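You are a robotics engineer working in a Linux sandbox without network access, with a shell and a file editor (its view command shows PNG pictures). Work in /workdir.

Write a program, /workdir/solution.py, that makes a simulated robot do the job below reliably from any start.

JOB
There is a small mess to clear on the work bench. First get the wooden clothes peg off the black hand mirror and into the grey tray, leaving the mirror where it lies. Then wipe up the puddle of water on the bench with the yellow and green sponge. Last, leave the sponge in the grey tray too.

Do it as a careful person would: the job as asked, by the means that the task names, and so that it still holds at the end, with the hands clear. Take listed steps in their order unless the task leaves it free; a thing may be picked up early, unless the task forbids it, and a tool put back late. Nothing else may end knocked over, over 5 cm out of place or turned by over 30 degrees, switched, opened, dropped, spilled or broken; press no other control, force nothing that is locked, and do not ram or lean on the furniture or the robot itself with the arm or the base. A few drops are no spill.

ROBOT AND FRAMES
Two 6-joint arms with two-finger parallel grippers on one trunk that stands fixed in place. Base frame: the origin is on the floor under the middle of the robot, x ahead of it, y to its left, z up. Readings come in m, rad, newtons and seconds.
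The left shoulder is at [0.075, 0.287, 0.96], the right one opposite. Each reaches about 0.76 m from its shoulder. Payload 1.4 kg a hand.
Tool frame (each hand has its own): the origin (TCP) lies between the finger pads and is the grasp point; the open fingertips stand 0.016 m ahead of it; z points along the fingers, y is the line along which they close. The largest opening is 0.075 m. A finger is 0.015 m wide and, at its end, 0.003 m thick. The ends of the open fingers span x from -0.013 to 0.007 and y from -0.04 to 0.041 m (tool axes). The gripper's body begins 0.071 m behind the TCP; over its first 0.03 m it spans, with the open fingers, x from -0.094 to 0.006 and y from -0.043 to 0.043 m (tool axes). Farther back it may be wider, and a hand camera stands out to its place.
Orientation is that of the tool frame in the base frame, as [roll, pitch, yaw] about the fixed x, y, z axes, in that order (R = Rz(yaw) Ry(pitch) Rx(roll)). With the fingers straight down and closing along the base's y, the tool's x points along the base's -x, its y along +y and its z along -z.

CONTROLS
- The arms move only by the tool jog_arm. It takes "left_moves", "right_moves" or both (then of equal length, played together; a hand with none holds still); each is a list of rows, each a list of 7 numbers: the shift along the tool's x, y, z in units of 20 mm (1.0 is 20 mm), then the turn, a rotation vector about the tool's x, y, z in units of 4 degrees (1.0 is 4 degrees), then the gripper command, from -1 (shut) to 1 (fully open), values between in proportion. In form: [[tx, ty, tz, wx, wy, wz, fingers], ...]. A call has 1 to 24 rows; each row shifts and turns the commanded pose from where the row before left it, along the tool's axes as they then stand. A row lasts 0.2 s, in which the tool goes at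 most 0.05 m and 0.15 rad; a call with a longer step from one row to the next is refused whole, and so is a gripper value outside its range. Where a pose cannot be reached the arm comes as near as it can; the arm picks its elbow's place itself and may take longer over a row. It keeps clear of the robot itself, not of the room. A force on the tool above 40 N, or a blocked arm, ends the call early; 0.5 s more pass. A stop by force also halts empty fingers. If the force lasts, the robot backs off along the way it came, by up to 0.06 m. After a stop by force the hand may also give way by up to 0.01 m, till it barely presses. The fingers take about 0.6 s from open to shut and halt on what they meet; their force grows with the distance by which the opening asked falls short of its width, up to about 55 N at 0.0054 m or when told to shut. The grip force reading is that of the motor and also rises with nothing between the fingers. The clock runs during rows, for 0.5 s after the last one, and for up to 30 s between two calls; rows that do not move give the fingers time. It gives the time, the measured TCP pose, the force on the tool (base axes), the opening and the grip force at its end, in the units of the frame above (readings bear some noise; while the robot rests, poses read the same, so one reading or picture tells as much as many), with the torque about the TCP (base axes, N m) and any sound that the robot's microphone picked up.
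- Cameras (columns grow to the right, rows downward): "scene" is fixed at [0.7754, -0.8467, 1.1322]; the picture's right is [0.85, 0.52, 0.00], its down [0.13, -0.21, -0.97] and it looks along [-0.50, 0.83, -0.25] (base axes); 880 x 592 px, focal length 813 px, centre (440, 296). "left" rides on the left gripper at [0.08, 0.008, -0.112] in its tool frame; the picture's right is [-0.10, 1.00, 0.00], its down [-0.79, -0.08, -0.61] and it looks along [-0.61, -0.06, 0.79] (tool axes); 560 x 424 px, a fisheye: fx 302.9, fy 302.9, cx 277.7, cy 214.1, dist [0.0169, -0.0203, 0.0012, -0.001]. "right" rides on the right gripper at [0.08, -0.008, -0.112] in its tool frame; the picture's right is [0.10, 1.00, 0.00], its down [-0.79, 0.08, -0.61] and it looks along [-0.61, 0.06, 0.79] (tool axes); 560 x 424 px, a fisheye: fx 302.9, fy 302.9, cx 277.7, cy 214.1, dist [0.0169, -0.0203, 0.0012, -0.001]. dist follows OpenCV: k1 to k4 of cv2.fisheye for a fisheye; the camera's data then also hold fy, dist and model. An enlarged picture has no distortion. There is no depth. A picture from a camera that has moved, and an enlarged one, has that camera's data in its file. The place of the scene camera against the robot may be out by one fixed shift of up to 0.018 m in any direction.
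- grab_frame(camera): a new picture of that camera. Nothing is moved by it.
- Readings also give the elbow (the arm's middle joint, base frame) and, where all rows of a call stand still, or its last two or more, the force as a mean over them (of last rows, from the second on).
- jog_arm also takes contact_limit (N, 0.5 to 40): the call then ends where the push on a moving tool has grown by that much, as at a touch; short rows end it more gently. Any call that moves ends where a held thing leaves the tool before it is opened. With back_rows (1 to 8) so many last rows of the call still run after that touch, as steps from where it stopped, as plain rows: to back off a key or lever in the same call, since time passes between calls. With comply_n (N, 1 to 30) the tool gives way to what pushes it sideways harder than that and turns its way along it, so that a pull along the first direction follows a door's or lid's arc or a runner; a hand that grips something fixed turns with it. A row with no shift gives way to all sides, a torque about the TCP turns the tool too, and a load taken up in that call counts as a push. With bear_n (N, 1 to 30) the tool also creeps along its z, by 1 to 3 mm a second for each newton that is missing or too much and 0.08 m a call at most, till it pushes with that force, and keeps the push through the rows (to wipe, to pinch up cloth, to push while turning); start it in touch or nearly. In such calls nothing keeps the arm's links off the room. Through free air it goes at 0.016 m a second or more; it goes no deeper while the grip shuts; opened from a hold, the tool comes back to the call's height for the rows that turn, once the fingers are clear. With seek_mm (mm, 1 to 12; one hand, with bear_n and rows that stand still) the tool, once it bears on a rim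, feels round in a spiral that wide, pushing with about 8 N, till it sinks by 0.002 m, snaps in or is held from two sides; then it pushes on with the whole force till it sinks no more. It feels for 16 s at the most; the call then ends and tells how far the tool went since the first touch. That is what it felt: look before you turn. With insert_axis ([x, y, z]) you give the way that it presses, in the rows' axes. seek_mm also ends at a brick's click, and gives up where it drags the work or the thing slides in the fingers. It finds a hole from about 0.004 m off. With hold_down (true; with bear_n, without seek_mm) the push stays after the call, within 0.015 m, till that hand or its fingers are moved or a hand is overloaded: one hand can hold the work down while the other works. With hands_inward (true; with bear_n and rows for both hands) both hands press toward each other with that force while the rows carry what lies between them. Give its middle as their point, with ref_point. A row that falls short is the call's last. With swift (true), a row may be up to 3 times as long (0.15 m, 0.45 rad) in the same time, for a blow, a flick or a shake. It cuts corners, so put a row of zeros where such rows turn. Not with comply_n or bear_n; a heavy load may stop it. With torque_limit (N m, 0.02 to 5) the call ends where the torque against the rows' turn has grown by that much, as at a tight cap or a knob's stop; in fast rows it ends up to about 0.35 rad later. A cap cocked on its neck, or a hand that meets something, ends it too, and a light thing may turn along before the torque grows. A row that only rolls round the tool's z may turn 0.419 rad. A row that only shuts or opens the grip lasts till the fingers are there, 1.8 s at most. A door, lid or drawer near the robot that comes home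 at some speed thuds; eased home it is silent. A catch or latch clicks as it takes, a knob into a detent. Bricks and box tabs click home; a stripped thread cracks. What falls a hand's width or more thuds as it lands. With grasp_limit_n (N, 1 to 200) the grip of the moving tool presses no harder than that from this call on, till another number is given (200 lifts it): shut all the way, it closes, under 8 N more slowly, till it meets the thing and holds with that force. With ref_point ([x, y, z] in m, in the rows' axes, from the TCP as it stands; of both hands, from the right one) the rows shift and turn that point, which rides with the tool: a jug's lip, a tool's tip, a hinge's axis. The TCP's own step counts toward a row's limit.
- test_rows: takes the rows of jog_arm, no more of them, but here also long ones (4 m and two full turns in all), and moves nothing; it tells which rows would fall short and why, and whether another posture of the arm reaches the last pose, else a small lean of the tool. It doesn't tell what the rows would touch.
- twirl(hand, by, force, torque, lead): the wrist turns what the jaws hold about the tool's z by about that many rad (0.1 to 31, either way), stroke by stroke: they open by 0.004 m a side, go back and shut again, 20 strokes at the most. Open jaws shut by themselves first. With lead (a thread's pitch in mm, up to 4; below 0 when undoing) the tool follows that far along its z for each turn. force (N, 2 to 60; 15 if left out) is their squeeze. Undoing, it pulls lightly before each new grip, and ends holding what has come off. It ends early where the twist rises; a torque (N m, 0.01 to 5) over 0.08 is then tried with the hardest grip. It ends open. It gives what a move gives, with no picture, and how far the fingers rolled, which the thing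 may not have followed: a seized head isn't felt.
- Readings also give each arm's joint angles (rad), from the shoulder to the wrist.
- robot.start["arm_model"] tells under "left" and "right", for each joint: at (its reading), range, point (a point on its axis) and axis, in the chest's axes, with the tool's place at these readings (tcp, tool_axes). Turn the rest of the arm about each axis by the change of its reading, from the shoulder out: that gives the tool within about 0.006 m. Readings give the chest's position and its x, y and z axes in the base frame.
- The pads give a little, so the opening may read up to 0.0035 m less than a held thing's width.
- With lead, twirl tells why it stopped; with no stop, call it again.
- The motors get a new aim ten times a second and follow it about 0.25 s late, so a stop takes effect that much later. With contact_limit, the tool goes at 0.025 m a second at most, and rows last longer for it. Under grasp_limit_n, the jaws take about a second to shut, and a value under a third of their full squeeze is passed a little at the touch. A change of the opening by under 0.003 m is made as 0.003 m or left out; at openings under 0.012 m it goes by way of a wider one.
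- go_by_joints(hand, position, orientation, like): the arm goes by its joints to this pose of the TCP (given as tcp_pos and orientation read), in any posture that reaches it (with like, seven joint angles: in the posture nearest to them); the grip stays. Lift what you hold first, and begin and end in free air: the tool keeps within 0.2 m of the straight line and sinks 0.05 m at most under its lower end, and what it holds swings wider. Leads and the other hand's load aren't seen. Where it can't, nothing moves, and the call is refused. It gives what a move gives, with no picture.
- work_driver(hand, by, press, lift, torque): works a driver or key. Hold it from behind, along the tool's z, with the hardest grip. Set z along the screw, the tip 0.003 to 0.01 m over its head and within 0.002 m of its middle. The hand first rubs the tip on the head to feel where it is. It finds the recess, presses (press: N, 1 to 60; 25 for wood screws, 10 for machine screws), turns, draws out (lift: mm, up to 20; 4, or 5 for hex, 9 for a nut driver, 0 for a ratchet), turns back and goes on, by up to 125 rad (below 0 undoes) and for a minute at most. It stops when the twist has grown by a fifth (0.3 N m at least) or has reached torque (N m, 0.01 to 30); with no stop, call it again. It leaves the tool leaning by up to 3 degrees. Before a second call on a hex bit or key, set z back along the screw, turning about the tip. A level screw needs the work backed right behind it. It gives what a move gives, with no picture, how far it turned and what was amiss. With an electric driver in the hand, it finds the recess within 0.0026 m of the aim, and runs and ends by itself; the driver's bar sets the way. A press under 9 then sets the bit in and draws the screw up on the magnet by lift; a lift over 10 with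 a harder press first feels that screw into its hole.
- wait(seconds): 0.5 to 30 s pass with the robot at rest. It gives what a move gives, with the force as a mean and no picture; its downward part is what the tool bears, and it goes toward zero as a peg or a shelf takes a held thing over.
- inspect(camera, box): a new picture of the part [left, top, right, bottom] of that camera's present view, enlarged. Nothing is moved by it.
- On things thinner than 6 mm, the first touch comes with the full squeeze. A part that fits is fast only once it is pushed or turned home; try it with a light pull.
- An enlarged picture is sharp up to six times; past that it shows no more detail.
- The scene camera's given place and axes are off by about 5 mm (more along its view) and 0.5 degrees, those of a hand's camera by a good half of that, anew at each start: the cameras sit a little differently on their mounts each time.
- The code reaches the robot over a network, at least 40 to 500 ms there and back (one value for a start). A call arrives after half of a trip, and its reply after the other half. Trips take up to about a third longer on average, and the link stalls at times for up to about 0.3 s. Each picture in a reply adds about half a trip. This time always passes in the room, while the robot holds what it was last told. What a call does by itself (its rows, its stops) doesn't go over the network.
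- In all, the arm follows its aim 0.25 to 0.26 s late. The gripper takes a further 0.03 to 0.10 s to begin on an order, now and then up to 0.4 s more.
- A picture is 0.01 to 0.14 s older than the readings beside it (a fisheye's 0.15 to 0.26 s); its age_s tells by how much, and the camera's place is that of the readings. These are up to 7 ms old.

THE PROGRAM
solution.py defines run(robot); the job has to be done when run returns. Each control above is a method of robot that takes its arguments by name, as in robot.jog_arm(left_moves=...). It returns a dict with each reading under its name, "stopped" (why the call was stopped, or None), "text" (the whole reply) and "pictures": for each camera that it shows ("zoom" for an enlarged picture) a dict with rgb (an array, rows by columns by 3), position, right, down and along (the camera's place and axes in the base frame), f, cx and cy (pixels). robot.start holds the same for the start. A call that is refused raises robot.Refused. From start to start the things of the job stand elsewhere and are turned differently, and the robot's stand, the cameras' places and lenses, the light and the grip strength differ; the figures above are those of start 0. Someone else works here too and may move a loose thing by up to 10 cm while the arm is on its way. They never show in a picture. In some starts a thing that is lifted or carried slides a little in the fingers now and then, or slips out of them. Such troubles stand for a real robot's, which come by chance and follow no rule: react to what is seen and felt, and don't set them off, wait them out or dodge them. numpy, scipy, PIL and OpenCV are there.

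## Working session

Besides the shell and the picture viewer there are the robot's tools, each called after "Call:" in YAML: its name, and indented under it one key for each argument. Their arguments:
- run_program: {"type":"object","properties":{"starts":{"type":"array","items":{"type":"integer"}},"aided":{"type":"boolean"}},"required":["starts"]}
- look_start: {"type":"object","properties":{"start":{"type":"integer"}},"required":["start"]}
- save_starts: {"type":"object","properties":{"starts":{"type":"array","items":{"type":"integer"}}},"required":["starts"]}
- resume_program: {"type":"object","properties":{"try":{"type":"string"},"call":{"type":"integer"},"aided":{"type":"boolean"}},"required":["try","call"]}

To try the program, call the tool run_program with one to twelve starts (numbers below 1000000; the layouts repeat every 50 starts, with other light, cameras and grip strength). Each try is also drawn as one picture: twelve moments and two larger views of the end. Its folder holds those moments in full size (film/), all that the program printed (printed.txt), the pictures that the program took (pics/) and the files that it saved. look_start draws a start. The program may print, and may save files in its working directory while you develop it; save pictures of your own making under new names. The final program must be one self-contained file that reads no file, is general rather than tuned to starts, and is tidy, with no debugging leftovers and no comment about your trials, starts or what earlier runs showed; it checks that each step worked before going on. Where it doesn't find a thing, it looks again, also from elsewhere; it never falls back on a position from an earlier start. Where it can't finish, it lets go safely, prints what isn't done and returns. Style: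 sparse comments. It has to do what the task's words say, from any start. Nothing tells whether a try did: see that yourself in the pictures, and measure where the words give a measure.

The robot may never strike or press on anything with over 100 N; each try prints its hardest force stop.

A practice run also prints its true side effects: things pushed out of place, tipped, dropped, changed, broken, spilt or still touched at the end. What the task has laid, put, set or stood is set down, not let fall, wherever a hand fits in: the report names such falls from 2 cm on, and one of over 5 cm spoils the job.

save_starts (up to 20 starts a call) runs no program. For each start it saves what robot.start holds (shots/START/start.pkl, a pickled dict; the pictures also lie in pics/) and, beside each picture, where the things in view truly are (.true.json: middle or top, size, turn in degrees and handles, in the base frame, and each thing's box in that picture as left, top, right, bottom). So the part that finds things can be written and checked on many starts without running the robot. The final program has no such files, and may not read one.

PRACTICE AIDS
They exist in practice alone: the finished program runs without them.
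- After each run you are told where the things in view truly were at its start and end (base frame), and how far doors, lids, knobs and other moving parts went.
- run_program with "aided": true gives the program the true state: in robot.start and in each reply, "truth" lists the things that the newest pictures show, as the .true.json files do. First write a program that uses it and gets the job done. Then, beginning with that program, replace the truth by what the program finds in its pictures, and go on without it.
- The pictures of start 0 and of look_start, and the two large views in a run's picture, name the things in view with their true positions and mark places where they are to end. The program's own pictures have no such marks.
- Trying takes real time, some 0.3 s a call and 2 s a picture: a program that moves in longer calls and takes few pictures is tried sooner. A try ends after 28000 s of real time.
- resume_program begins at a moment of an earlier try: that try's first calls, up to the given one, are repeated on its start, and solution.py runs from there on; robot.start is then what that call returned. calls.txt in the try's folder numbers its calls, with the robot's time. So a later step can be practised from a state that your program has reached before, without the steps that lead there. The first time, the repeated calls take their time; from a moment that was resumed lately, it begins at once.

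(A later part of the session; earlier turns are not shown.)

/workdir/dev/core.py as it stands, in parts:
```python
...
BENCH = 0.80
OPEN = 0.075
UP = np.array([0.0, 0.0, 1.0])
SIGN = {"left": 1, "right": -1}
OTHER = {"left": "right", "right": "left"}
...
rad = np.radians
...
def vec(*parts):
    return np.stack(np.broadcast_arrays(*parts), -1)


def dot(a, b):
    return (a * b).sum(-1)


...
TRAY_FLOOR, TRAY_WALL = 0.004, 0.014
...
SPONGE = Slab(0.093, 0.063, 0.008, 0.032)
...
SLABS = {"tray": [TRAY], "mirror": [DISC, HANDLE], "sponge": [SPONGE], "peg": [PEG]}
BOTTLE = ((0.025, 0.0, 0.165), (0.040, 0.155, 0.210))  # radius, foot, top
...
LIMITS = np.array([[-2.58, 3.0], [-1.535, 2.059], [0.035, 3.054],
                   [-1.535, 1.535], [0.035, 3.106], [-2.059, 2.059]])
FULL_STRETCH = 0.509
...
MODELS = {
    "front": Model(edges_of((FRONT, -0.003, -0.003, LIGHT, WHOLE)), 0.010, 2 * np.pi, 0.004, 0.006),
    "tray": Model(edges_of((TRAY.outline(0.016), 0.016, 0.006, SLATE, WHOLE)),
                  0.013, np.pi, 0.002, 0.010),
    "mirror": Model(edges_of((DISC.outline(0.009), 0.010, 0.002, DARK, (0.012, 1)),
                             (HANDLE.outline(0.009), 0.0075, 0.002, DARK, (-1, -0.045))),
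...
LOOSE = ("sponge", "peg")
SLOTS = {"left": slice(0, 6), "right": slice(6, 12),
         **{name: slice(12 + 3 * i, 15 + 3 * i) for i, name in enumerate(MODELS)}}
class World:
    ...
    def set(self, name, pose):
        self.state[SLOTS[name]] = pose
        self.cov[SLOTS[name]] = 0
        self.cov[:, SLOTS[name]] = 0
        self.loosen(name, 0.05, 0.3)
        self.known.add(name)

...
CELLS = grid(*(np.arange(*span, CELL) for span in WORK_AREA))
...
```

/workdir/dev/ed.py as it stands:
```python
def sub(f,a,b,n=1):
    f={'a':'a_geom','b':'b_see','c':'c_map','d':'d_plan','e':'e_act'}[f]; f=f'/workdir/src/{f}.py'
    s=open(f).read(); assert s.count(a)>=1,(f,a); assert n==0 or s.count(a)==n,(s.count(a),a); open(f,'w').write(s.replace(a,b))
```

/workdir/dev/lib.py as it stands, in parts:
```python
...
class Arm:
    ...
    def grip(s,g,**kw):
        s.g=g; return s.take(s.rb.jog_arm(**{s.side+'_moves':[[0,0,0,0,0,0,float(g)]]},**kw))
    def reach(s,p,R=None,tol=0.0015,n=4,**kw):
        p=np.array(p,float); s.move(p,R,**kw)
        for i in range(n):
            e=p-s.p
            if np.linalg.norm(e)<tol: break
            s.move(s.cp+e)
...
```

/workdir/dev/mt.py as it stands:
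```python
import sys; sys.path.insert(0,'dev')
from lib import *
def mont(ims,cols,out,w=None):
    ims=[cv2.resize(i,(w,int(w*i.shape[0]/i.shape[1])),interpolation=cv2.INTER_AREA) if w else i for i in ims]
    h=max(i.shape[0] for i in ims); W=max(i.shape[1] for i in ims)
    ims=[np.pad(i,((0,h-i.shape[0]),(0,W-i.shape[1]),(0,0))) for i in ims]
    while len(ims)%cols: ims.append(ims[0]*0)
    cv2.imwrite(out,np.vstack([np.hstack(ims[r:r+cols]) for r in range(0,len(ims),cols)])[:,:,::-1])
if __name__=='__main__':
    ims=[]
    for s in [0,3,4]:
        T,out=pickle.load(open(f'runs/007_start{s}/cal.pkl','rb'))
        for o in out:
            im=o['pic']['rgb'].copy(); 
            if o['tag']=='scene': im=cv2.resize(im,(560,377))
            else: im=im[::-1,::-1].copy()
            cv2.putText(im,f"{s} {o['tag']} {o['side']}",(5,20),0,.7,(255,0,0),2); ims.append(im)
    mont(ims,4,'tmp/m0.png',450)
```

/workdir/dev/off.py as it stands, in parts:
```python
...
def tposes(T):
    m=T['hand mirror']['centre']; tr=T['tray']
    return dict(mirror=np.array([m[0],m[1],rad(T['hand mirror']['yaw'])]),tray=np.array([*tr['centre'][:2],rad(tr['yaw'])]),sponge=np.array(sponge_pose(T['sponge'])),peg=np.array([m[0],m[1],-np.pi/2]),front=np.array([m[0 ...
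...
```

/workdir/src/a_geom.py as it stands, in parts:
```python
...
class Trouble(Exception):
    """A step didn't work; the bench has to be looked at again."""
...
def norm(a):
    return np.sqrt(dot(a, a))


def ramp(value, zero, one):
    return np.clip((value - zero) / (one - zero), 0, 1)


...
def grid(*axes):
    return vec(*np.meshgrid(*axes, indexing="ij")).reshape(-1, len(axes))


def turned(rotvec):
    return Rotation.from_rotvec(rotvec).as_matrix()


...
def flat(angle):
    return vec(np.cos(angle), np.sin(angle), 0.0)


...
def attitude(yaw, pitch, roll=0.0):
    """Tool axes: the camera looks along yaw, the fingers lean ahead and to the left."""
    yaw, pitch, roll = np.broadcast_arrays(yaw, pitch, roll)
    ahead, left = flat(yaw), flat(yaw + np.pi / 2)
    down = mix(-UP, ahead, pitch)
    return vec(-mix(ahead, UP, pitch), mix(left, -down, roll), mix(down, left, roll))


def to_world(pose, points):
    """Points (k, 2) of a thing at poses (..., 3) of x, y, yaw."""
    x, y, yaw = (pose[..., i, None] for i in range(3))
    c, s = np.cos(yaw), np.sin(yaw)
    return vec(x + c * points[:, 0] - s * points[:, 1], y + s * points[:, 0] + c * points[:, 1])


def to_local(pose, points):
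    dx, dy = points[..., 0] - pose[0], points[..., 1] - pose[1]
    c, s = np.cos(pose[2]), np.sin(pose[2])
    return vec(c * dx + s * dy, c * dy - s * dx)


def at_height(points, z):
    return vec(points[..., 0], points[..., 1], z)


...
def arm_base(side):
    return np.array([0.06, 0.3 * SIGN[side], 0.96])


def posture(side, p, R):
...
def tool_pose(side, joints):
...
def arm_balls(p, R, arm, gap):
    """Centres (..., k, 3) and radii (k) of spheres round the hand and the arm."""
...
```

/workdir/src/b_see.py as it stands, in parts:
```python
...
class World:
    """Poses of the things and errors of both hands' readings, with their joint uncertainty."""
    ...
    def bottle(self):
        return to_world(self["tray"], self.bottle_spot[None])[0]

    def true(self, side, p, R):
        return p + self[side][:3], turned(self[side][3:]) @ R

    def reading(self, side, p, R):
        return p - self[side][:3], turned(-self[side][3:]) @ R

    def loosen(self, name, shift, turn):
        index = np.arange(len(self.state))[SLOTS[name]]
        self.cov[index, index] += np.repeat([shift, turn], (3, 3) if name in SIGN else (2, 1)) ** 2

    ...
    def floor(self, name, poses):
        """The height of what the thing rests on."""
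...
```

View /workdir/tmp/m0.png

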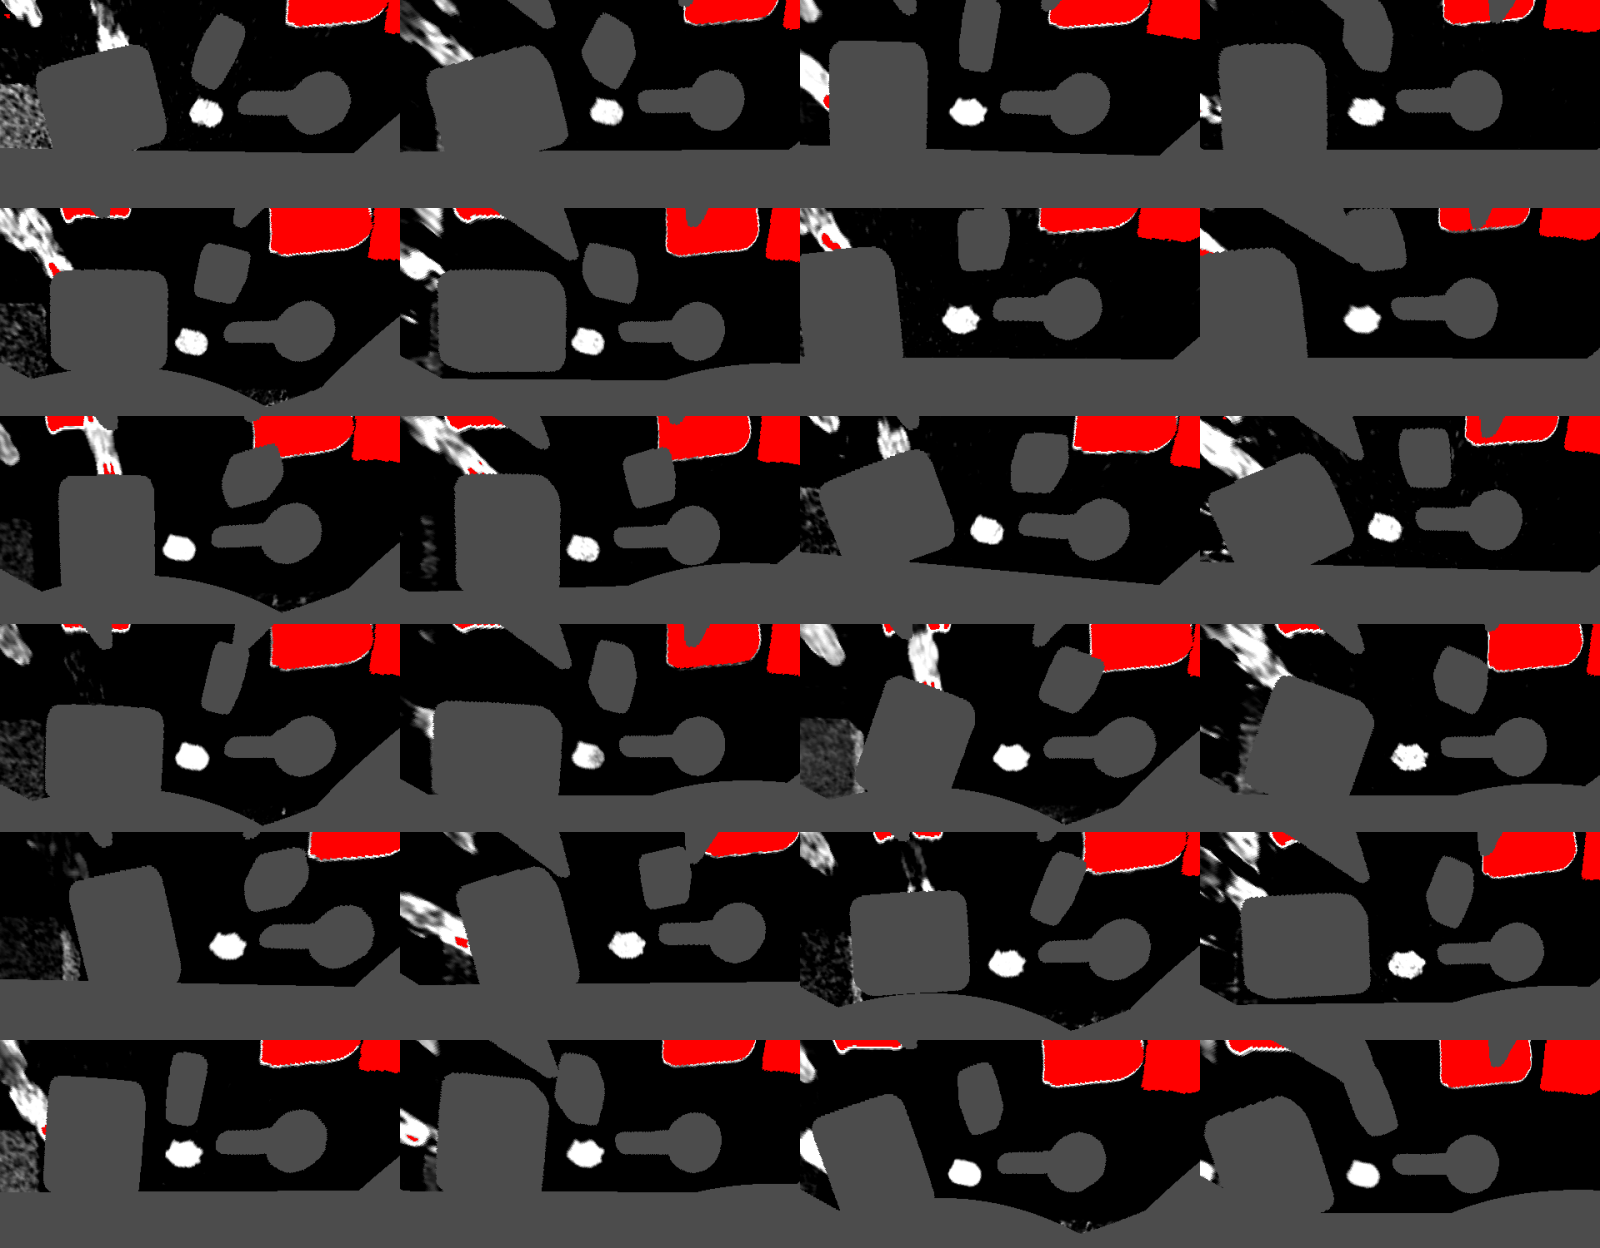

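```bash
cd /workdir; python3 - <<'E'
import sys; sys.path.insert(0,'dev')
from ed import sub
sub('b','''        self.bottle_spot = None
''','''        self.bottle_spot = None
        self.water = np.zeros((0, 2))
        self.clutter = np.zeros((0, 2))
''')
sub('b','''    def distance(self, name, points):''','''    def pin(self, name):
        """Tie the map to one thing, so that later pictures correct the hands instead."""
        slot = SLOTS[name]
        self.cov -= self.cov[:, slot] @ np.linalg.solve(self.cov[slot, slot], self.cov[slot])
        self.loosen(name, 0.0005, 0.004)

    def in_tray(self, name):
        outline = to_world(self[name], SLABS[name][0].outline(0.012)[0])
        return self.distance("tray", outline).max() < -0.005

    def distance(self, name, points):''')
sub('b','''        rough, in_view = {}, set()
''','''        rough, in_view, before = {}, set(), set(self.known)
''')
sub('b','''        self.state, self.cov = world.state, world.cov
''','''        self.state, self.cov, self.known = world.state, world.cov, before | set(fits)
''')
sub('a','from scipy.spatial.transform import Rotation','from scipy.spatial import cKDTree\nfrom scipy.spatial.transform import Rotation')
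E
cat > src/d_plan.py <<'E'
# ---------------------------------------------------------------- planning

# tip: fingertips above the thing's underside; depth: place of contact beyond the TCP.
Hold = namedtuple("Hold", "opening tip depth force gaps pitches backs easy_pitch")
HOLDS = {
    "peg": Hold(0.036, 0.003, 0.013, 15, (0.006, 0.019), (-10, 0, 10, 18, 26, 34, 42), (0.0,), 12),
    "sponge": Hold(OPEN, 0.010, 0.0, 10, (0.015, 0.068), (-10, 0, 10, 20, 28, 35, 42, 48), (0.0, 0.018), 22),
}
Grip = namedtuple("Grip", "name side pitch back")
IMPOSSIBLE = 100
CARRY = 0.042
HEADINGS = rad(np.arange(-180, 180, 15))


def grip_pose(grip, poses, floor, roll=0.0):
    """The tool's pose when it grips a thing that lies at these poses."""
    hold, width = HOLDS[grip.name], SLABS[grip.name][0].width
    height = (hold.tip + 0.016 * np.cos(grip.pitch) + 0.006 * np.abs(np.sin(grip.pitch))
              + 0.4 * width * np.abs(np.sin(roll)))
    back = grip.back + hold.depth * np.sin(grip.pitch)
    p = at_height(poses, floor + height) - back * flat(poses[..., 2])
    return p, attitude(poses[..., 2], grip.pitch, roll)


def load_points(grip):
    """The underside of the held thing, in the tool frame."""
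    p, R = grip_pose(grip, np.zeros(3), 0.0)
    slab = SLABS[grip.name][0]
    return (at_height(slab.outline(slab.width / 2)[0], 0.0) - p) @ R


def outward(side, p):
    offset = (p - arm_base(side)) * (1, 1, 0)
    return offset / norm(offset)[..., None]


def raised(side, p, rise):
    """Higher up, and nearer the shoulder to stay within reach."""
    return p + rise * (UP - 0.4 * outward(side, p))


def entry(grip, p, R):
    """Where the open fingers stand just above the thing, in line with its length."""
    rise = SLABS[grip.name][0].height - HOLDS[grip.name].tip + 0.009
    along = np.cross(R[..., 1], UP)
    return p + rise * (UP - 0.7 * along * dot(along, outward(grip.side, p))[..., None])


def bottle_gap(world, centres, radii):
    off, z = norm(centres[..., :2] - world.bottle), centres[..., 2] - BENCH
    gaps = [np.hypot(np.maximum(off - r, 0), np.maximum(np.maximum(foot - z, z - top), 0))
            + 0.3 * np.minimum(off - r, 0) * (z < top) for r, foot, top in BOTTLE]
    return (np.minimum(*gaps) - radii).min(-1)


def low_gaps(world, centres, radii, skip):
    """How far each sphere stays from the flat things on the bench."""
    gaps = np.full(centres.shape[:-1], 1.0)
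    low = centres[..., 2] - radii < BENCH + 0.07
    points, nearest = centres[low], gaps[low]
    for name in set(SLABS) & world.known - set(skip):
        across = world.distance(name, points)
        if name == "tray":
            across = np.abs(across + TRAY_WALL / 2) - TRAY_WALL / 2
        top = world.floor(name, world[name]) + SLABS[name][0].height
        nearest = np.minimum(nearest, np.maximum(across, points[:, 2] - top))
    gaps[low] = nearest
    return gaps - radii


def beyond(amount):
    """A cost that marks a limit as broken and keeps growing past it."""
    return np.where(amount > 0, IMPOSSIBLE * (1 + 50 * amount), 0)


def arm_strain(world, side, p, R):
    arm = posture(side, *world.reading(side, p, R))
    slack = np.minimum(arm.joints - LIMITS[:, 0], LIMITS[:, 1] - arm.joints).min(-1)
    return (3 * ramp(arm.stretch, 0.485, FULL_STRETCH) ** 2 + beyond(arm.stretch - FULL_STRETCH)
            + 2 * ramp(slack, 0.25, 0.04) ** 2 + beyond((0.04 - slack) / 10))


def room_strain(world, side, p, R, gap, skip):
    centres, radii = arm_balls(p, R, posture(side, p, R), gap)
    gaps = low_gaps(world, centres, radii, skip)
    tips = gaps[..., :2].min(-1)
    rest = np.minimum(gaps, centres[..., 2] - radii - BENCH - TRAY_FLOOR)[..., 2:].min(-1)
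    cost = (2 * ramp(tips, 0.012, 0) ** 2 + 15 * ramp(tips, -0.001, -0.01)
            + 3 * ramp(rest, 0.018, 0) ** 2 + beyond(-rest))
    if world.bottle_spot is not None:
        tall = bottle_gap(world, centres, radii)
        cost = cost + 8 * ramp(tall, 0.055, 0.012) ** 2 + beyond(0.012 - tall)
    return cost


def strain(world, grip, R, *places):
    """The cost of the worst of these tool positions."""
    cost = np.max([arm_strain(world, grip.side, p, R) for p in places], 0)
    ok = cost < IMPOSSIBLE
    if ok.any():
        cost[ok] += np.max([room_strain(world, grip.side, p[ok], R[ok], HOLDS[grip.name].opening,
                                        [grip.name]) for p in places], 0)
    return cost


def rest_strain(world, grip, poses):
    p, R = grip_pose(grip, poses, world.floor(grip.name, poses))
    return strain(world, grip, R, p, raised(grip.side, p, CARRY + 0.01))


def grip_cost(grip):
    lean = np.degrees(grip.pitch) - HOLDS[grip.name].easy_pitch
    return (lean / (12 if lean > 0 else 25)) ** 2 + 60 * grip.back


def pick_options(world, grip):
    """The cheapest way to take the thing where it lies: cost, its pose by heading, roll."""
    turn, roll = grid([0, np.pi], rad([-16, -12, -8, -4, 0, 4, 8, 12, 16])).T
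    poses = world[grip.name] + vec(0.0, 0.0, turn)
    p, R = grip_pose(grip, poses, world.floor(grip.name, poses), roll)
    above = entry(grip, p, R)
    cost = strain(world, grip, R, p, above, raised(grip.side, above, 0.03)) + (roll / rad(6)) ** 2
    best = cost.argmin()
    return cost[best], poses[best], roll[best]


def free_room(world, points, names):
    """How near these outlines (..., k, 2) come to the named things and the bottle."""
    gaps = [world.distance(name, points) for name in names if name in world.known]
    return np.min(gaps + [norm(points - world.bottle) - BOTTLE[0][0]], 0).min(-1)


def tray_spots(world, name):
    local = grid(np.arange(-0.1, 0.101, 0.0125), np.arange(-0.075, 0.076, 0.0125))
    places = to_world(world["tray"], local)
    poses = np.vstack([vec(*places.T, world["tray"][2] + h) for h in HEADINGS])
    points = to_world(poses, SLABS[name][0].outline(0.02)[0])
    wall = -world.distance("tray", points).max(-1) - TRAY_WALL
    others = set(LOOSE) - {name}
    room = free_room(world, points, others)
    for other in others & world.known:
        room = np.minimum(room, norm(poses[:, :2] - world[other][:2]) - 0.035)
    cost = (4 * ramp(wall, 0.028, 0.004) ** 2 + 4 * ramp(room, 0.04, 0.01) ** 2
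            + 3 * ramp(to_local(world["front"], poses)[:, 0], 0.08, 0.02)
            + 6 * norm(poses[:, :2] - world["tray"][:2]))
    keep = (wall > 0.004) & (room > 0.01) & (norm(poses[:, :2] - world.bottle) > 0.04)
    return poses[keep], cost[keep]


def bench_spots(world, name):
    places = grid(world["front"][0] + np.arange(0.04, 0.29, 0.015),
                  np.arange(world["mirror"][1] - 0.15, world["tray"][1], 0.02))
    poses = np.vstack([vec(*places.T, h) for h in HEADINGS])
    points = to_world(poses, np.vstack([SLABS[name][0].outline(0.02)[0], [0, 0]]))
    room = np.minimum(free_room(world, points, set(SLABS) - {name}),
                      to_local(world["front"], points)[..., 0].min(-1) - 0.012)
    marked = np.vstack([world.water, world.clutter])
    if len(marked):
        room = np.minimum(room, cKDTree(marked).query(points, distance_upper_bound=0.04)[0].min(-1))
    return poses[room > 0.012], 4 * ramp(room[room > 0.012], 0.035, 0.012) ** 2


def strokes(water, heading, course):
    """Corners of a path for the sponge's middle, from beside the water to and fro across it."""
    frame = np.array([0.0, 0.0, heading + course])
    local = to_local(frame, water)
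    half = np.array([SPONGE.length, SPONGE.width - 0.01]) / 2
    half = half[::-1] if abs(np.sin(course)) > 0.5 else half
    low, high = local.min(0) - 0.012 + half, local.max(0) + 0.012 - half
    middle, spread = (low + high) / 2, np.maximum((high - low) / 2, (0.018, 0.004))
    lanes = np.linspace(-1, 1, int(np.ceil(2 * spread[1] / half[1])) + 1)
    path = [(-1, lanes[0])]
    for i, lane in enumerate([*lanes, 0]):
        path += [(path[-1][0], lane), ((-1) ** i, lane)]
    path = middle + spread * np.array(path[1:])
    path[0, 0] = min(path[0, 0], local[:, 0].min() - half[0] + 0.012)
    return vec(*to_world(frame, path).T, heading)


def wipe_options(world):
    """Paths that cover the water, their costs, and key poses along each."""
    paths = [strokes(world.water, h, c) for h in HEADINGS for c in rad([0, 90, 180, 270])]
    at = np.arange(0, max(map(len, paths)) - 0.9, 0.5)
    keys = np.array([vec(*(np.interp(at, np.arange(len(path)), c) for c in path.T)) for path in paths])
    points = to_world(keys, SPONGE.outline(0.012)[0])
    room = free_room(world, points, ("tray", "mirror", "peg")).min(-1)
    front = to_local(world["front"], points)[..., 0].min((1, 2))
    cost = 5 * ramp(room, 0.025, 0.003) ** 2 + 20 * ramp(room, 0.003, -0.012) + 2 * ramp(front, 0.01, -0.03)
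    return paths, cost + beyond(-0.012 - room), keys


def best_wipe(world, grip, options):
    paths, cost, keys = options
    cost = cost + rest_strain(world, grip, keys).max(1)
    return cost.min(), paths[cost.argmin()]


def best_spot(world, grip, spots):
    poses, cost = spots
    if not len(poses):
        return IMPOSSIBLE, None
    cost = cost + rest_strain(world, grip, poses)
    return cost.min(), poses[cost.argmin()]


Plan = namedtuple("Plan", "cost grip spot final")


def plan(world, name, relay_cost, held=None):
    """The best grip and where to go with it: to the end of the job, or to a spot for a new grip."""
    hold = HOLDS[name]
    grips = [Grip(name, side, rad(pitch), back) for side, pitch, back in product(SIGN, hold.pitches, hold.backs)]
    first = {held: 0} if held else {g: pick_options(world, g)[0] + grip_cost(g) for g in grips}
    first = {g: cost for g, cost in first.items() if cost < IMPOSSIBLE}
    if not first:
        return None
    spots = tray_spots(world, name)
    wipes = wipe_options(world) if name == "sponge" and len(world.water) else None
    finish = {}
    for g in grips:
        cost, spot = best_spot(world, g, spots)
        if wipes and cost < IMPOSSIBLE:
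            cost += best_wipe(world, g, wipes)[0] + grip_cost(g) / 2
        finish[g] = cost, spot
    plans = [Plan(cost + finish[g][0], g, finish[g][1], True) for g, cost in first.items()]
    second = {g: finish[g][0] + grip_cost(g) for g in grips if finish[g][0] < IMPOSSIBLE}
    if second and min(p.cost for p in plans) > min(first.values()) + min(second.values()) + relay_cost:
        poses, room = bench_spots(world, name)
        if len(poses):
            reverse = poses + (0, 0, np.pi)
            onward = np.min([cost + rest_strain(world, g, p) for g, cost in second.items()
                             for p in (poses, reverse)], 0)
            for g, cost in first.items():
                more, spot = best_spot(world, g, (poses, room + onward))
                plans.append(Plan(cost + more + relay_cost, g, spot, False))
    best = min(plans, key=lambda p: p.cost)
    return best if best.cost < IMPOSSIBLE + relay_cost else None


def route(world, side, start, goal, gap, grip, other):
    """Tool poses from start to goal, bent round what is in the way. A load stays low over the bench."""
    t = np.linspace(0, 1, 25)
    first, last = (posture(side, *world.reading(side, *pose)).joints for pose in (start, goal))
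    p0, R0 = world.true(side, *tool_pose(side, first + t[:, None] * (last - first)))
    p0 += np.outer(1 - t, start[0] - p0[0]) + np.outer(t, goal[0] - p0[-1])
    p0[:, 2] = start[0][2] + t * (goal[0][2] - start[0][2])
    bumps = vec(np.sin(np.pi * t).clip(0) ** 0.7, np.sin(2 * np.pi * t))
    skip = [grip.name] if grip else []
    load = load_points(grip) if grip else None

    def bent(bends):
        change = bumps @ bends
        swing = turned(change[..., 3].reshape(-1, 1) * UP).reshape(*change.shape[:2], 3, 3)
        nod = turned(change[..., 4].reshape(-1, 1) * (0, 1, 0)).reshape(swing.shape)
        return p0 + change[..., :3], swing @ R0 @ nod

    def costs(p, R):
        cost = arm_strain(world, side, p, R) + room_strain(world, side, p, R, gap, skip)
        centres, radii = arm_balls(p, R, posture(side, p, R), gap)
        apart = (norm(centres[..., ::2, None, :] - other[0]) - radii[::2, None] - other[1]).min((-1, -2))
        cost += 5 * ramp(apart, 0.07, 0.01) ** 2 + beyond(0.01 - apart) + 20 * ramp(p[..., 0], 0.26, 0.2)
        if grip:
            centres = p[..., None, :] + load @ np.swapaxes(R, -1, -2)
            radii = np.zeros(len(load))
            tall = bottle_gap(world, centres, radii)
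            cost += 8 * ramp(tall, 0.045, 0.008) ** 2 + beyond(0.008 - tall)
            cost += 12 * np.maximum(centres[..., 2].min(-1) - BENCH - CARRY, 0)
            cost += 10 * ramp(to_local(world["front"], p)[..., 0], 0.05, -0.05)
        else:
            centres, radii = centres[..., :2, :], radii[:2]
        low = np.minimum(low_gaps(world, centres, radii, skip), centres[..., 2] - BENCH - 0.01).min(-1)
        return cost + 6 * ramp(low, 0.022 if grip else 0.04, 0.004) ** 2 + beyond(0.002 - low)

    random = np.random.default_rng(0)
    best, spread = np.zeros((2, 5)), np.outer([1, 0.5], [0.07, 0.07, 0.07, 0.35, 0.15])
    for shrink in (1, 1, 0.6, 0.6, 0.35, 0.35, 0.2, 0.2, 0.1, 0.1):
        bends = best + shrink * spread * random.normal(size=(60, 2, 5)) * (random.random((60, 2, 5)) < 0.5)
        bends[0] = best
        p, R = bent(bends)
        cost = costs(p, R)
        total = (2 * cost.mean(1) + 0.3 * cost[:, 3:-3].max(1) + 3 * norm(np.diff(p, axis=1)).sum(1)
                 + 0.8 * (bends[..., 3:] ** 2).sum((1, 2)))
        k = total.argmin()
        best = bends[k]
    if cost[k].max() > max(IMPOSSIBLE, cost[k, 0] + 10, cost[k, -1] + 10):
        raise Trouble("no clear way for the arm")
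    return list(zip(p[k], R[k]))[1:-1] + [goal]


E
cat > dev/plantest.py <<'E'
import sys; sys.path.insert(0,'/workdir/dev')
from off import *; import shots
def make(i):
    d,T=shots.load(i); tp=tposes(T); w=World(); w.known=set(MODELS)
    for n in tp: w.state[SLOTS[n]]=tp[n]
    b=T.get('labelled spray bottle'); w.bottle_spot=to_local(tp['tray'],np.array(b['centre'][:2])) if b else np.array([-.058,.033])
    c=tp['mirror'][:2]+(-.02,.2); w.water=CELLS[norm((CELLS-c)/(.036,.042))<1]
    w.clutter=CELLS[(CELLS[:,0]>c[0]+.2)&(CELLS[:,1]<c[1]-.19)][::7]
    return w
HOME={'left':(np.array([.31,.38,1.07]),attitude(rad(-15),rad(28))),'right':(np.array([.31,-.36,1.07]),attitude(rad(35),rad(28)))}
def oth(side):
    o=OTHER[side]; return arm_balls(*HOME[o],posture(o,*HOME[o]),OPEN)
def sim(w,name):
    line=''
    for k in range(4):
        P=plan(w,name,4+4*k)
        if P is None: return line+' NONE'
        g=P.grip; c,pose,roll=pick_options(w,g); p,R=grip_pose(g,pose,w.floor(name,pose),roll)
        line+=f' {g.side[0]}{np.degrees(g.pitch):.0f}/{np.degrees(roll):.0f}{"b" if g.back else ""}[{c:.0f},{P.cost:.0f}]'
        stops=[P.spot]
        if P.final and name=='sponge':
            c,path=best_wipe(w,g,wipe_options(w)); line+=f' w{c:.0f}'; stops=[path[0],P.spot]
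        try:
            route(w,g.side,HOME[g.side],(raised(g.side,entry(g,p,R),.03),R),OPEN,None,oth(g.side)); cur=(raised(g.side,p,CARRY),R)
            for s in stops:
                p,R=grip_pose(g,s,w.floor(name,s)); nxt=(raised(g.side,p,CARRY),R); way=route(w,g.side,cur,nxt,.03,g,oth(g.side))
                h=max((pp+load_points(g)@RR.T)[:,2].min() for pp,RR in way)-BENCH; f=min(pp[0] for pp,RR in way)-w['front'][0]
                if h>.06 or f<.03: line+=f' h{h*100:.0f}f{f*100:.0f}'
                cur=nxt
                if len(stops)==2 and s is stops[0]: p,R=grip_pose(g,path[-1],BENCH); cur=(raised(g.side,p,CARRY),R)
        except Trouble as e: line+=' NOROUTE'
        w.state[SLOTS[name]]=P.spot
        if P.final: return line
    return line
if __name__=='__main__':
    for i in range(int(sys.argv[1]),int(sys.argv[2])):
        w=make(i); t=time.time(); print(i,'peg',sim(w,'peg').ljust(36),'sponge',sim(w,'sponge'),'%.0fs'%(time.time()-t),flush=True)
E
export OMP_NUM_THREADS=1 OPENBLAS_NUM_THREADS=1; python3 dev/plantest.py 0 15 > tmp/p0.txt & sleep 3; python3 dev/plantest.py 15 30 > tmp/p1.txt; wait; cat tmp/p0.txt tmp/p1.txt
```

```text
0 peg  r10/0[1,7] l18/0[0,1] h7f-7         sponge  l42/4b[1,19] w2 h15f-4 3s
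1 peg  r18/0[1,7] l-10/0[0,1]              sponge  NONE 2s
2 peg  r10/0[1,9] l10/0[0,4]               sponge  NONE 2s
3 peg  r10/0[1,7] l10/0[0,2]               sponge  NONE 2s
4 peg  r34/0[0,5]                          sponge  r35/-4[1,16] l35/0b[0,10] w2 3s
5 peg  r10/0[1,9] l-10/0[1,3]              sponge  NONE 2s
6 peg  l34/8[3,7]                          sponge  l48/12[6,17] w0 2s
7 peg  l34/4[2,5]                          sponge  r42/-8[3,16] w2 2s
8 peg  r10/0[1,6] l18/0[0,2] h5f-1         sponge  l35/0[3,21] w2 h5f-0 3s
9 peg  l26/4[1,3]                          sponge  l35/0b[0,10] w2 2s
10 peg  l34/4[2,6]                          sponge  l35/0b[0,8] w0 2s
11 peg  r10/0[1,6] l10/0[0,1]               sponge  r42/-4[1,24] l35/0b[0,17] w3 h13f-1 3s
12 peg  r10/0[1,6] l18/0[0,1]               sponge  l42/0b[0,15] w2 3s
13 peg  r10/0[1,7] l10/0[0,1] h5f-3         sponge  l48/0b[0,21] w2 h4f2 h15f-0 2s
14 peg  r10/0[1,6] l18/0[0,1] h5f-0         sponge  l48/16b[13,31] w2 h4f2 h15f-1 3s
15 peg  r34/0[0,6]                          sponge  l28/4b[1,12] w0 2s
16 peg  r10/0[1,6] l10/0[0,1]               sponge  l35/0b[2,24] w7 h14f-8 3s
17 peg  r10/0[1,7] l10/0[0,1] h26f4         sponge  l48/-4b[1,30] w12 h4f2 h15f-2 2s
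18 peg  r10/0[1,8] l10/0[0,2]               sponge  r42/12b[6,21] w0 3s
19 peg  r34/0[0,6]                          sponge  l42/12[6,19] w1 2s
20 peg  r10/0[1,9] l18/0[0,4] h6f5          sponge  NONE 2s
21 peg  r10/0[1,7] l26/0[0,2] h18f4         sponge  r28/-4[0,13] l35/0b[0,9] w0 4s
22 peg  r10/0[1,9] l-10/0[0,4]              sponge  NONE 2s
23 peg  r18/0[1,8] l-10/0[0,2] h10f5        sponge  NONE 2s
24 peg  l34/8[3,7]                          sponge  r42/0b[0,19] l35/0b[0,10] w2 h4f3 h5f2 3s
25 peg  r18/0[1,9] l-10/0[0,4]              sponge  r48/-16b[9,31] w0 3s
26 peg  r10/0[1,7] l18/0[0,2] h17f-1        sponge  l48/0b[0,19] w2 h4f2 h15f-1 2s
27 peg  r10/0[1,9] l-10/0[1,4]              sponge  NONE 2s
28 peg  l26/4[1,7]                          sponge  NONE 1s
29 peg  r10/0[1,7] l18/0[0,3] h15f-1        sponge  l42/12b[7,35] w7 h5f-2 2s
```

```bash
cd /workdir; python3 - <<'E'
import sys; sys.path.insert(0,'dev')
from ed import sub
sub('b','''        self.clutter = np.zeros((0, 2))
''','''        self.clutter = np.zeros((0, 2))
        self.sponge_spot = None
''')
sub('d','''    keep = (wall > 0.004)''','''    if name == "peg" and world.sponge_spot is not None:
        kept = SPONGE.distance(to_local(world.sponge_spot, points)).min(-1)
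        cost += 12 * ramp(kept, 0.05, 0.015) ** 2 + 20 * ramp(kept, 0.015, -0.03)
    keep = (wall > 0.004)''')
sub('d','''def best_wipe(world, grip, options):
    paths, cost, keys = options
    cost = cost + rest_strain(world, grip, keys).max(1)
    return cost.min(), paths[cost.argmin()]


def best_spot(world, grip, spots):
    poses, cost = spots
    if not len(poses):
        return IMPOSSIBLE, None
    cost = cost + rest_strain(world, grip, poses)
    return cost.min(), poses[cost.argmin()]
''','''def best_wipe(world, grip, options):
    paths, cost, keys = options
    cost = cost + rest_strain(world, grip, keys).max(1)
    return cost.min(), paths[cost.argmin()]


def detour(world, side, a, b):
    """The cost of carrying a thing from a to b if the arm has to swing past the bottle."""
    base = arm_base(side)[:2]
    ray = world.bottle - base
    frame = np.r_[base, np.arctan2(ray[1], ray[0])]
    a, b = to_local(frame, a), to_local(frame, b)
    reach = np.maximum(norm(a), norm(b)) - norm(ray)
    return 9 * (a[..., 1] * b[..., 1] < 0) * ramp(reach, -0.09, -0.03)


def best_spot(world, grip, spots, source=None):
    poses, cost = spots
    if not len(poses):
        return IMPOSSIBLE, None
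    cost = cost + rest_strain(world, grip, poses)
    if source is not None:
        cost = cost + detour(world, grip.side, source, poses)
    return cost.min(), poses[cost.argmin()]
''')
sub('d','''    finish = {}
    for g in grips:
        cost, spot = best_spot(world, g, spots)
''','''    finish = {}
    for g in grips:
        cost, spot = best_spot(world, g, spots, world.water.mean(0) if wipes else world[name])
''')
sub('d','''best_spot(world, g, (poses, room + onward))''','''best_spot(world, g, (poses, room + onward), world[name])''')
sub('d','''def route(world''','''def sponge_spot(world):
    """Where the sponge will go in the tray, so that the peg can leave it room."""
    world = deepcopy(world)
    for relays in range(3):
        best = plan(world, "sponge", RELAY * (1 + relays))
        if best is None or best.final:
            return best and best.spot
        world.set("sponge", best.spot)


def route(world''')
sub('d','IMPOSSIBLE = 100\n','IMPOSSIBLE = 100\nRELAY = 4\n')
sub('d','''cost += 10 * ramp(to_local(world["front"], p)[..., 0], 0.05, -0.05)''','''inside = np.maximum(to_local(world["front"], p)[..., 0], -world.distance("tray", p))
            cost += 15 * ramp(inside, 0.05, -0.03)''')
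s=open('dev/plantest.py').read()
s=s.replace("w=make(i); t=time.time();","w=make(i); t=time.time(); w.sponge_spot=sponge_spot(w);")
open('dev/plantest.py','w').write(s)
E
cat > dev/pt.sh <<'E'
export OMP_NUM_THREADS=1 OPENBLAS_NUM_THREADS=1; cd /workdir; python3 dev/plantest.py 0 15 > tmp/p0.txt & sleep 3; python3 dev/plantest.py 15 30 > tmp/p1.txt; wait; cat tmp/p0.txt tmp/p1.txt
E
bash dev/pt.sh
```

```text
0 peg  r10/0[1,23] l34/0[0,18] h5f-8       sponge  l35/4b[1,18] w4 h5f-10 3s
1 peg  r10/0[1,18] l26/0[0,14]             sponge  l35/0b[0,5] w0 3s
2 peg  l42/0[1,15] h5f3                    sponge  l42/-4b[1,20] l20/-4[1,10] w0 3s
3 peg  l42/0[1,16] h5f1                    sponge  l35/0b[0,18] l20/0[2,11] w0 3s
4 peg  l34/4[2,10]                         sponge  r42/0[0,8] w2 2s
5 peg  r42/0[0,15] h5f2                    sponge  l48/0b[0,23] l20/-4[1,10] w0 3s
6 peg  l34/8[3,17]                         sponge  l42/16[9,17] w0 2s
7 peg  l34/4[2,15] h15f5                   sponge  r42/-8[3,16] w2 2s
8 peg  r10/0[1,21] l34/0[0,16] h6f-1       sponge  l35/0[3,18] w2 h15f1 3s
9 peg  l34/0[0,10]                         sponge  l35/0b[0,6] w2 2s
10 peg  l42/0[0,22]                         sponge  l35/0b[0,5] w0 2s
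11 peg  l34/4[2,22]                         sponge  r42/-4[1,23] l28/0b[0,16] w2 h16f-6 4s
12 peg  l42/8[3,15]                         sponge  l35/0b[0,6] w2 2s
13 peg  r10/0[1,27] l26/0[0,22] h5f-2       sponge  l48/0b[0,22] w2 h4f2 h15f1 3s
14 peg  r10/0[1,23] l34/0[0,18] h29f1       sponge  r48/-12[7,33] l35/0b[0,17] w4 h9f-8 5s
15 peg  l34/4[2,12]                         sponge  l35/4b[0,5] w0 2s
16 peg  l34/4[2,26]                         sponge  l35/0b[2,23] w7 h7f-9 2s
17 peg  l42/8[3,21] h5f-1                   sponge  l48/-4b[1,31] w12 h4f2 h14f-1 2s
18 peg  r42/0[0,15] h5f2                    sponge  r48/12b[6,19] w0 3s
19 peg  l42/8[3,15]                         sponge  l42/12[6,12] w1 2s
20 peg  r42/0[0,18]                         sponge  r48/-4b[1,20] l20/0[0,9] w0 3s
21 peg  r10/0[1,16] l26/0[0,11] h19f4       sponge  r28/-4[0,15] l35/0b[0,10] w0 h5f2 5s
22 peg  r10/0[1,9] l-10/0[0,4]              sponge  NONE 2s
23 peg  r10/0[1,19] l26/0[0,14]             sponge  r42/-4[0,13] l35/0b[0,5] w0 5s
24 peg  l34/8[3,16]                         sponge  r42/0b[0,21] l35/0b[0,12] w2 h4f3 h5f1 4s
25 peg  r42/0[0,14]                         sponge  r35/-16[8,29] l20/0[0,12] w2 3s
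26 peg  l42/4[3,20] h6f-1                   sponge  l48/0b[0,20] w2 h4f2 h15f1 2s
27 peg  r42/0[0,15] h5f3                    sponge  l35/0[0,19] l28/0[0,12] w0 3s
28 peg  r42/0[0,14]                         sponge  l35/0[0,13] l-10/0[0,8] w0 4s
29 peg  r10/0[1,21] l-10/0[1,16]            sponge  l42/12b[7,32] w7 h14f0 3s
```

```bash
cd /workdir; cat > dev/plot.py <<'E'
import sys; sys.path.insert(0,'/workdir/dev')
from plantest import *
def canvas(w):
    im=np.full((420,600,3),235,np.uint8); px=lambda P:np.int32(np.c_[(0.5-P[...,1])*750,(0.76-P[...,0])*750])
    cv2.polylines(im,[px(to_world(w['front'],np.array([[0,-1],[0,1.]])))],0,(0,0,0))
    for u in px(w.water): im[u[1],u[0]]=(100,150,255)
    def draw(n,pose,c):
        for sl in SLABS[n]: cv2.polylines(im,[px(to_world(pose,sl.outline(.005)[0]))],1,c,1,cv2.LINE_AA)
    for n in SLABS: draw(n,w[n],(0,0,0))
    cv2.circle(im,tuple(map(int,px(w.bottle[None])[0])),18,(0,0,255),-1)
    def hand(g,pose,c):
        p,R=grip_pose(g,pose,w.floor(g.name,pose)); C,r=arm_balls(p,R,posture(g.side,p,R),HOLDS[g.name].opening)
        for u,rr,z in zip(px(C),r,C[:,2]):
            if z-rr<1.02: cv2.circle(im,tuple(map(int,u)),int(rr*750),c,1,cv2.LINE_AA)
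    return im,draw,hand
if __name__=='__main__':
    ims=[]
    for i in map(int,sys.argv[1:]):
        w=make(i); w.sponge_spot=sponge_spot(w); im,draw,hand=canvas(w); cv2.putText(im,str(i),(5,20),0,.7,(0,0,0),2)
        for name,c in (('peg',(200,120,0)),('sponge',(0,150,0))):
            for k in range(3):
                P=plan(w,name,4+4*k)
                if P is None: break
                draw(name,P.spot,c)
                if P.final:
                    hand(P.grip,P.spot,c)
                    if name=='sponge':
                        path=best_wipe(w,P.grip,wipe_options(w))[1]
                        for q in path: draw(name,q,(120,200,200))
                w.state[SLOTS[name]]=P.spot
                if P.final: break
        ims.append(im)
    mont(ims,3,'/workdir/tmp/m0.png')
E
python3 dev/plot.py 0 1 2 16 22 17
```

```text
(no output)
```

View /workdir/tmp/m0.png

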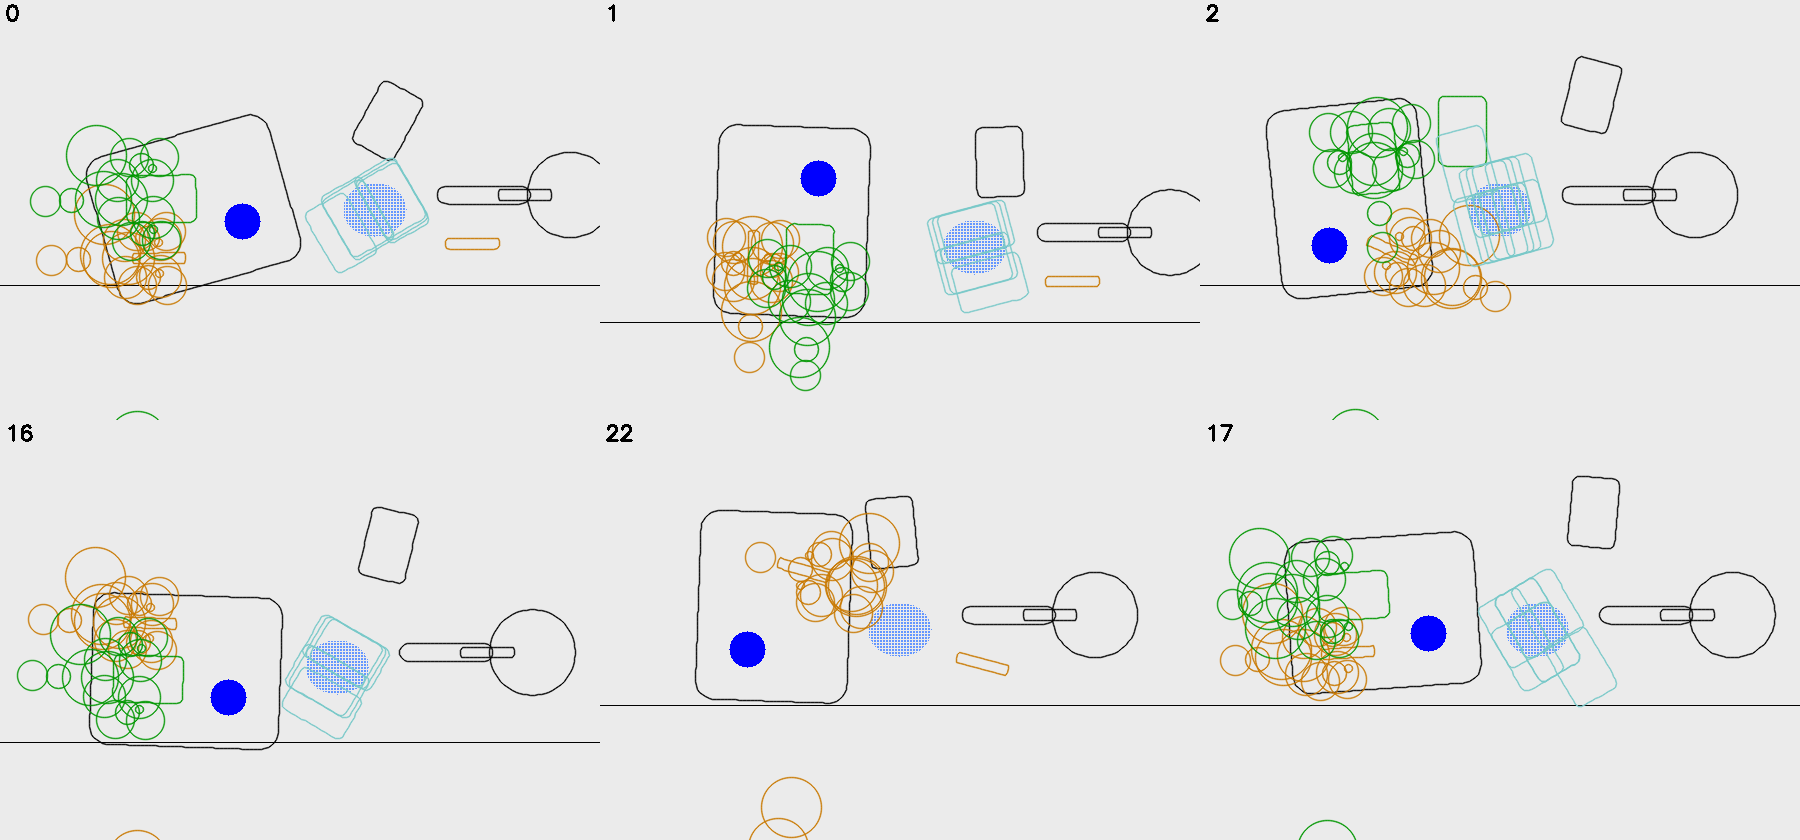

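```bash
cd /workdir; python3 - <<'E'
import sys; sys.path.insert(0,'dev')
from ed import sub
sub('d','cost = (4 * ramp(wall, 0.028, 0.004) ** 2 + 4 * ramp(room, 0.04, 0.01) ** 2','cost = (3 * ramp(wall, 0.02, 0.002) ** 2 + 3 * ramp(room, 0.03, 0.008) ** 2')
sub('d','12 * ramp(kept, 0.05, 0.015) ** 2 + 20 * ramp(kept, 0.015, -0.03)','4 * ramp(kept, 0.035, 0.012) ** 2 + 30 * ramp(kept, 0.012, -0.03)')
sub('d','(wall > 0.004) & (room > 0.01)','(wall > 0.002) & (room > 0.008)')
sub('d','+ 6 * norm(poses','+ 4 * norm(poses')
E
cat > tmp/t.py <<'E'
import sys; sys.path.insert(0,'dev')
from plantest import *
for i in (22,2,17):
  w=make(i); print(i,w['sponge'],w.bottle); hold=HOLDS['sponge']; sp=tray_spots(w,'sponge'); wo=wipe_options(w); print(len(sp[0]))
  for side,pitch,back in product(SIGN,hold.pitches,hold.backs):
    g=Grip('sponge',side,rad(pitch),back); c,s=best_spot(w,g,sp)
    if c<100 or pick_options(w,g)[0]<100: print('  ',side,pitch,back,'pick %.0f wipe %.0f tray %.0f'%(pick_options(w,g)[0],best_wipe(w,g,wo)[0],c),s)
E
python3 tmp/t.py
```

```text
22 [ 0.61   0.111 -3.041] [0.454 0.303]
712
   left -10 0.0 pick 412 wipe 3 tray 8 [ 0.56   0.241 -1.606]
   left -10 0.018 pick 442 wipe 2 tray 10 [ 0.547  0.229 -1.606]
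   left 0 0.0 pick 472 wipe 2 tray 9 [ 0.56   0.229 -1.606]
   left 10 0.0 pick 319 wipe 3 tray 8 [ 0.547  0.229 -0.035]
   left 10 0.018 pick 235 wipe 3 tray 9 [ 0.572  0.216 -0.035]
   left 20 0.0 pick 127 wipe 4 tray 8 [ 0.572  0.216 -0.035]
   left 20 0.018 pick 4 wipe 4 tray 10 [ 0.572  0.216 -0.035]
   left 28 0.0 pick 2 wipe 6 tray 8 [ 0.572  0.216 -0.035]
   left 28 0.018 pick 0 wipe 8 tray 105 [ 0.535  0.242 -1.868]
   left 35 0.0 pick 1 wipe 8 tray 10 [ 0.572  0.216 -0.035]
   left 35 0.018 pick 0 wipe 8 tray 103 [0.535 0.242 1.536]
   left 42 0.0 pick 1 wipe 7 tray 108 [0.548 0.267 1.536]
   left 42 0.018 pick 0 wipe 7 tray 13 [0.497 0.231 1.536]
   left 48 0.0 pick 1 wipe 7 tray 103 [ 0.537  0.292 -1.606]
   left 48 0.018 pick 0 wipe 7 tray 104 [0.524 0.28  1.536]
   right 48 0.018 pick 6 wipe 4 tray 108 [0.485 0.244 0.75 ]
2 [ 0.633 -0.022  2.894] [0.433 0.328]
718
   left -10 0.0 pick 860 wipe 0 tray 6 [ 0.547  0.281 -1.466]
   left -10 0.018 pick 951 wipe 0 tray 9 [ 0.549  0.269 -1.466]
   left 0 0.0 pick 972 wipe 0 tray 7 [ 0.56   0.283 -1.466]
   left 0 0.018 pick 889 wipe 0 tray 9 [ 0.56   0.283 -1.204]
   left 10 0.0 pick 742 wipe 0 tray 6 [ 0.56   0.283 -1.204]
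   left 10 0.018 pick 655 wipe 0 tray 8 [0.562 0.258 0.105]
   left 20 0.0 pick 540 wipe 0 tray 8 [0.55  0.257 0.105]
   left 20 0.018 pick 453 wipe 0 tray 10 [0.562 0.258 0.105]
   left 28 0.0 pick 379 wipe 0 tray 8 [0.562 0.258 0.105]
   left 35 0.0 pick 240 wipe 0 tray 11 [0.562 0.258 0.105]
   left 42 0.0 pick 10 wipe 0 tray 103 [ 0.522  0.279 -1.728]
   left 42 0.018 pick 1 wipe 0 tray 106 [ 0.51   0.277 -1.728]
   left 48 0.0 pick 1 wipe 0 tray 109 [ 0.498  0.276 -1.728]
   left 48 0.018 pick 1 wipe 0 tray 105 [ 0.556  0.32  -1.466]
   right 35 0.0 pick 10 wipe 1 tray 425 [0.449 0.258 0.628]
   right 35 0.018 pick 6 wipe 0 tray 343 [0.449 0.258 0.628]
   right 42 0.0 pick 4 wipe 0 tray 291 [0.449 0.258 0.628]
   right 42 0.018 pick 2 wipe 0 tray 209 [0.449 0.258 0.628]
   right 48 0.0 pick 2 wipe 1 tray 181 [0.449 0.258 0.628]
   right 48 0.018 pick 1 wipe 0 tray 135 [0.462 0.26  0.628]
17 [ 0.637 -0.025  3.052] [0.475 0.195]
710
   left -10 0.0 pick 764 wipe 13 tray 5 [0.487 0.305 0.593]
   left -10 0.018 pick 852 wipe 23 tray 8 [0.537 0.308 1.902]
   left 0 0.0 pick 904 wipe 130 tray 5 [0.524 0.32  0.332]
   left 0 0.018 pick 846 wipe 138 tray 7 [0.524 0.32  0.332]
   left 10 0.0 pick 716 wipe 8 tray 6 [0.524 0.32  0.332]
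   left 10 0.018 pick 632 wipe 8 tray 8 [0.537 0.308 1.902]
   left 20 0.0 pick 524 wipe 10 tray 7 [0.524 0.32  0.593]
   left 20 0.018 pick 441 wipe 13 tray 4 [0.524 0.308 4.52 ]
   left 28 0.0 pick 370 wipe 114 tray 5 [0.524 0.308 4.52 ]
   left 28 0.018 pick 288 wipe 27 tray 2 [ 0.5    0.306 -1.501]
   left 35 0.0 pick 239 wipe 29 tray 2 [ 0.475  0.304 -1.501]
   left 35 0.018 pick 157 wipe 17 tray 0 [ 0.5    0.306 -1.501]
   left 42 0.0 pick 112 wipe 19 tray 1 [ 0.487  0.305 -1.501]
   left 42 0.018 pick 3 wipe 15 tray 0 [ 0.5    0.293 -1.501]
   left 48 0.0 pick 3 wipe 16 tray 0 [ 0.5    0.306 -1.501]
   left 48 0.018 pick 1 wipe 12 tray 0 [ 0.513  0.294 -1.501]
   right 35 0.018 pick 5 wipe 0 tray 437 [0.464 0.278 1.117]
   right 42 0.0 pick 3 wipe 0 tray 385 [0.464 0.278 1.117]
   right 42 0.018 pick 1 wipe 0 tray 297 [0.464 0.278 1.117]
   right 48 0.0 pick 1 wipe 2 tray 272 [0.464 0.278 1.117]
   right 48 0.018 pick 1 wipe 2 tray 184 [0.464 0.278 1.117]
```

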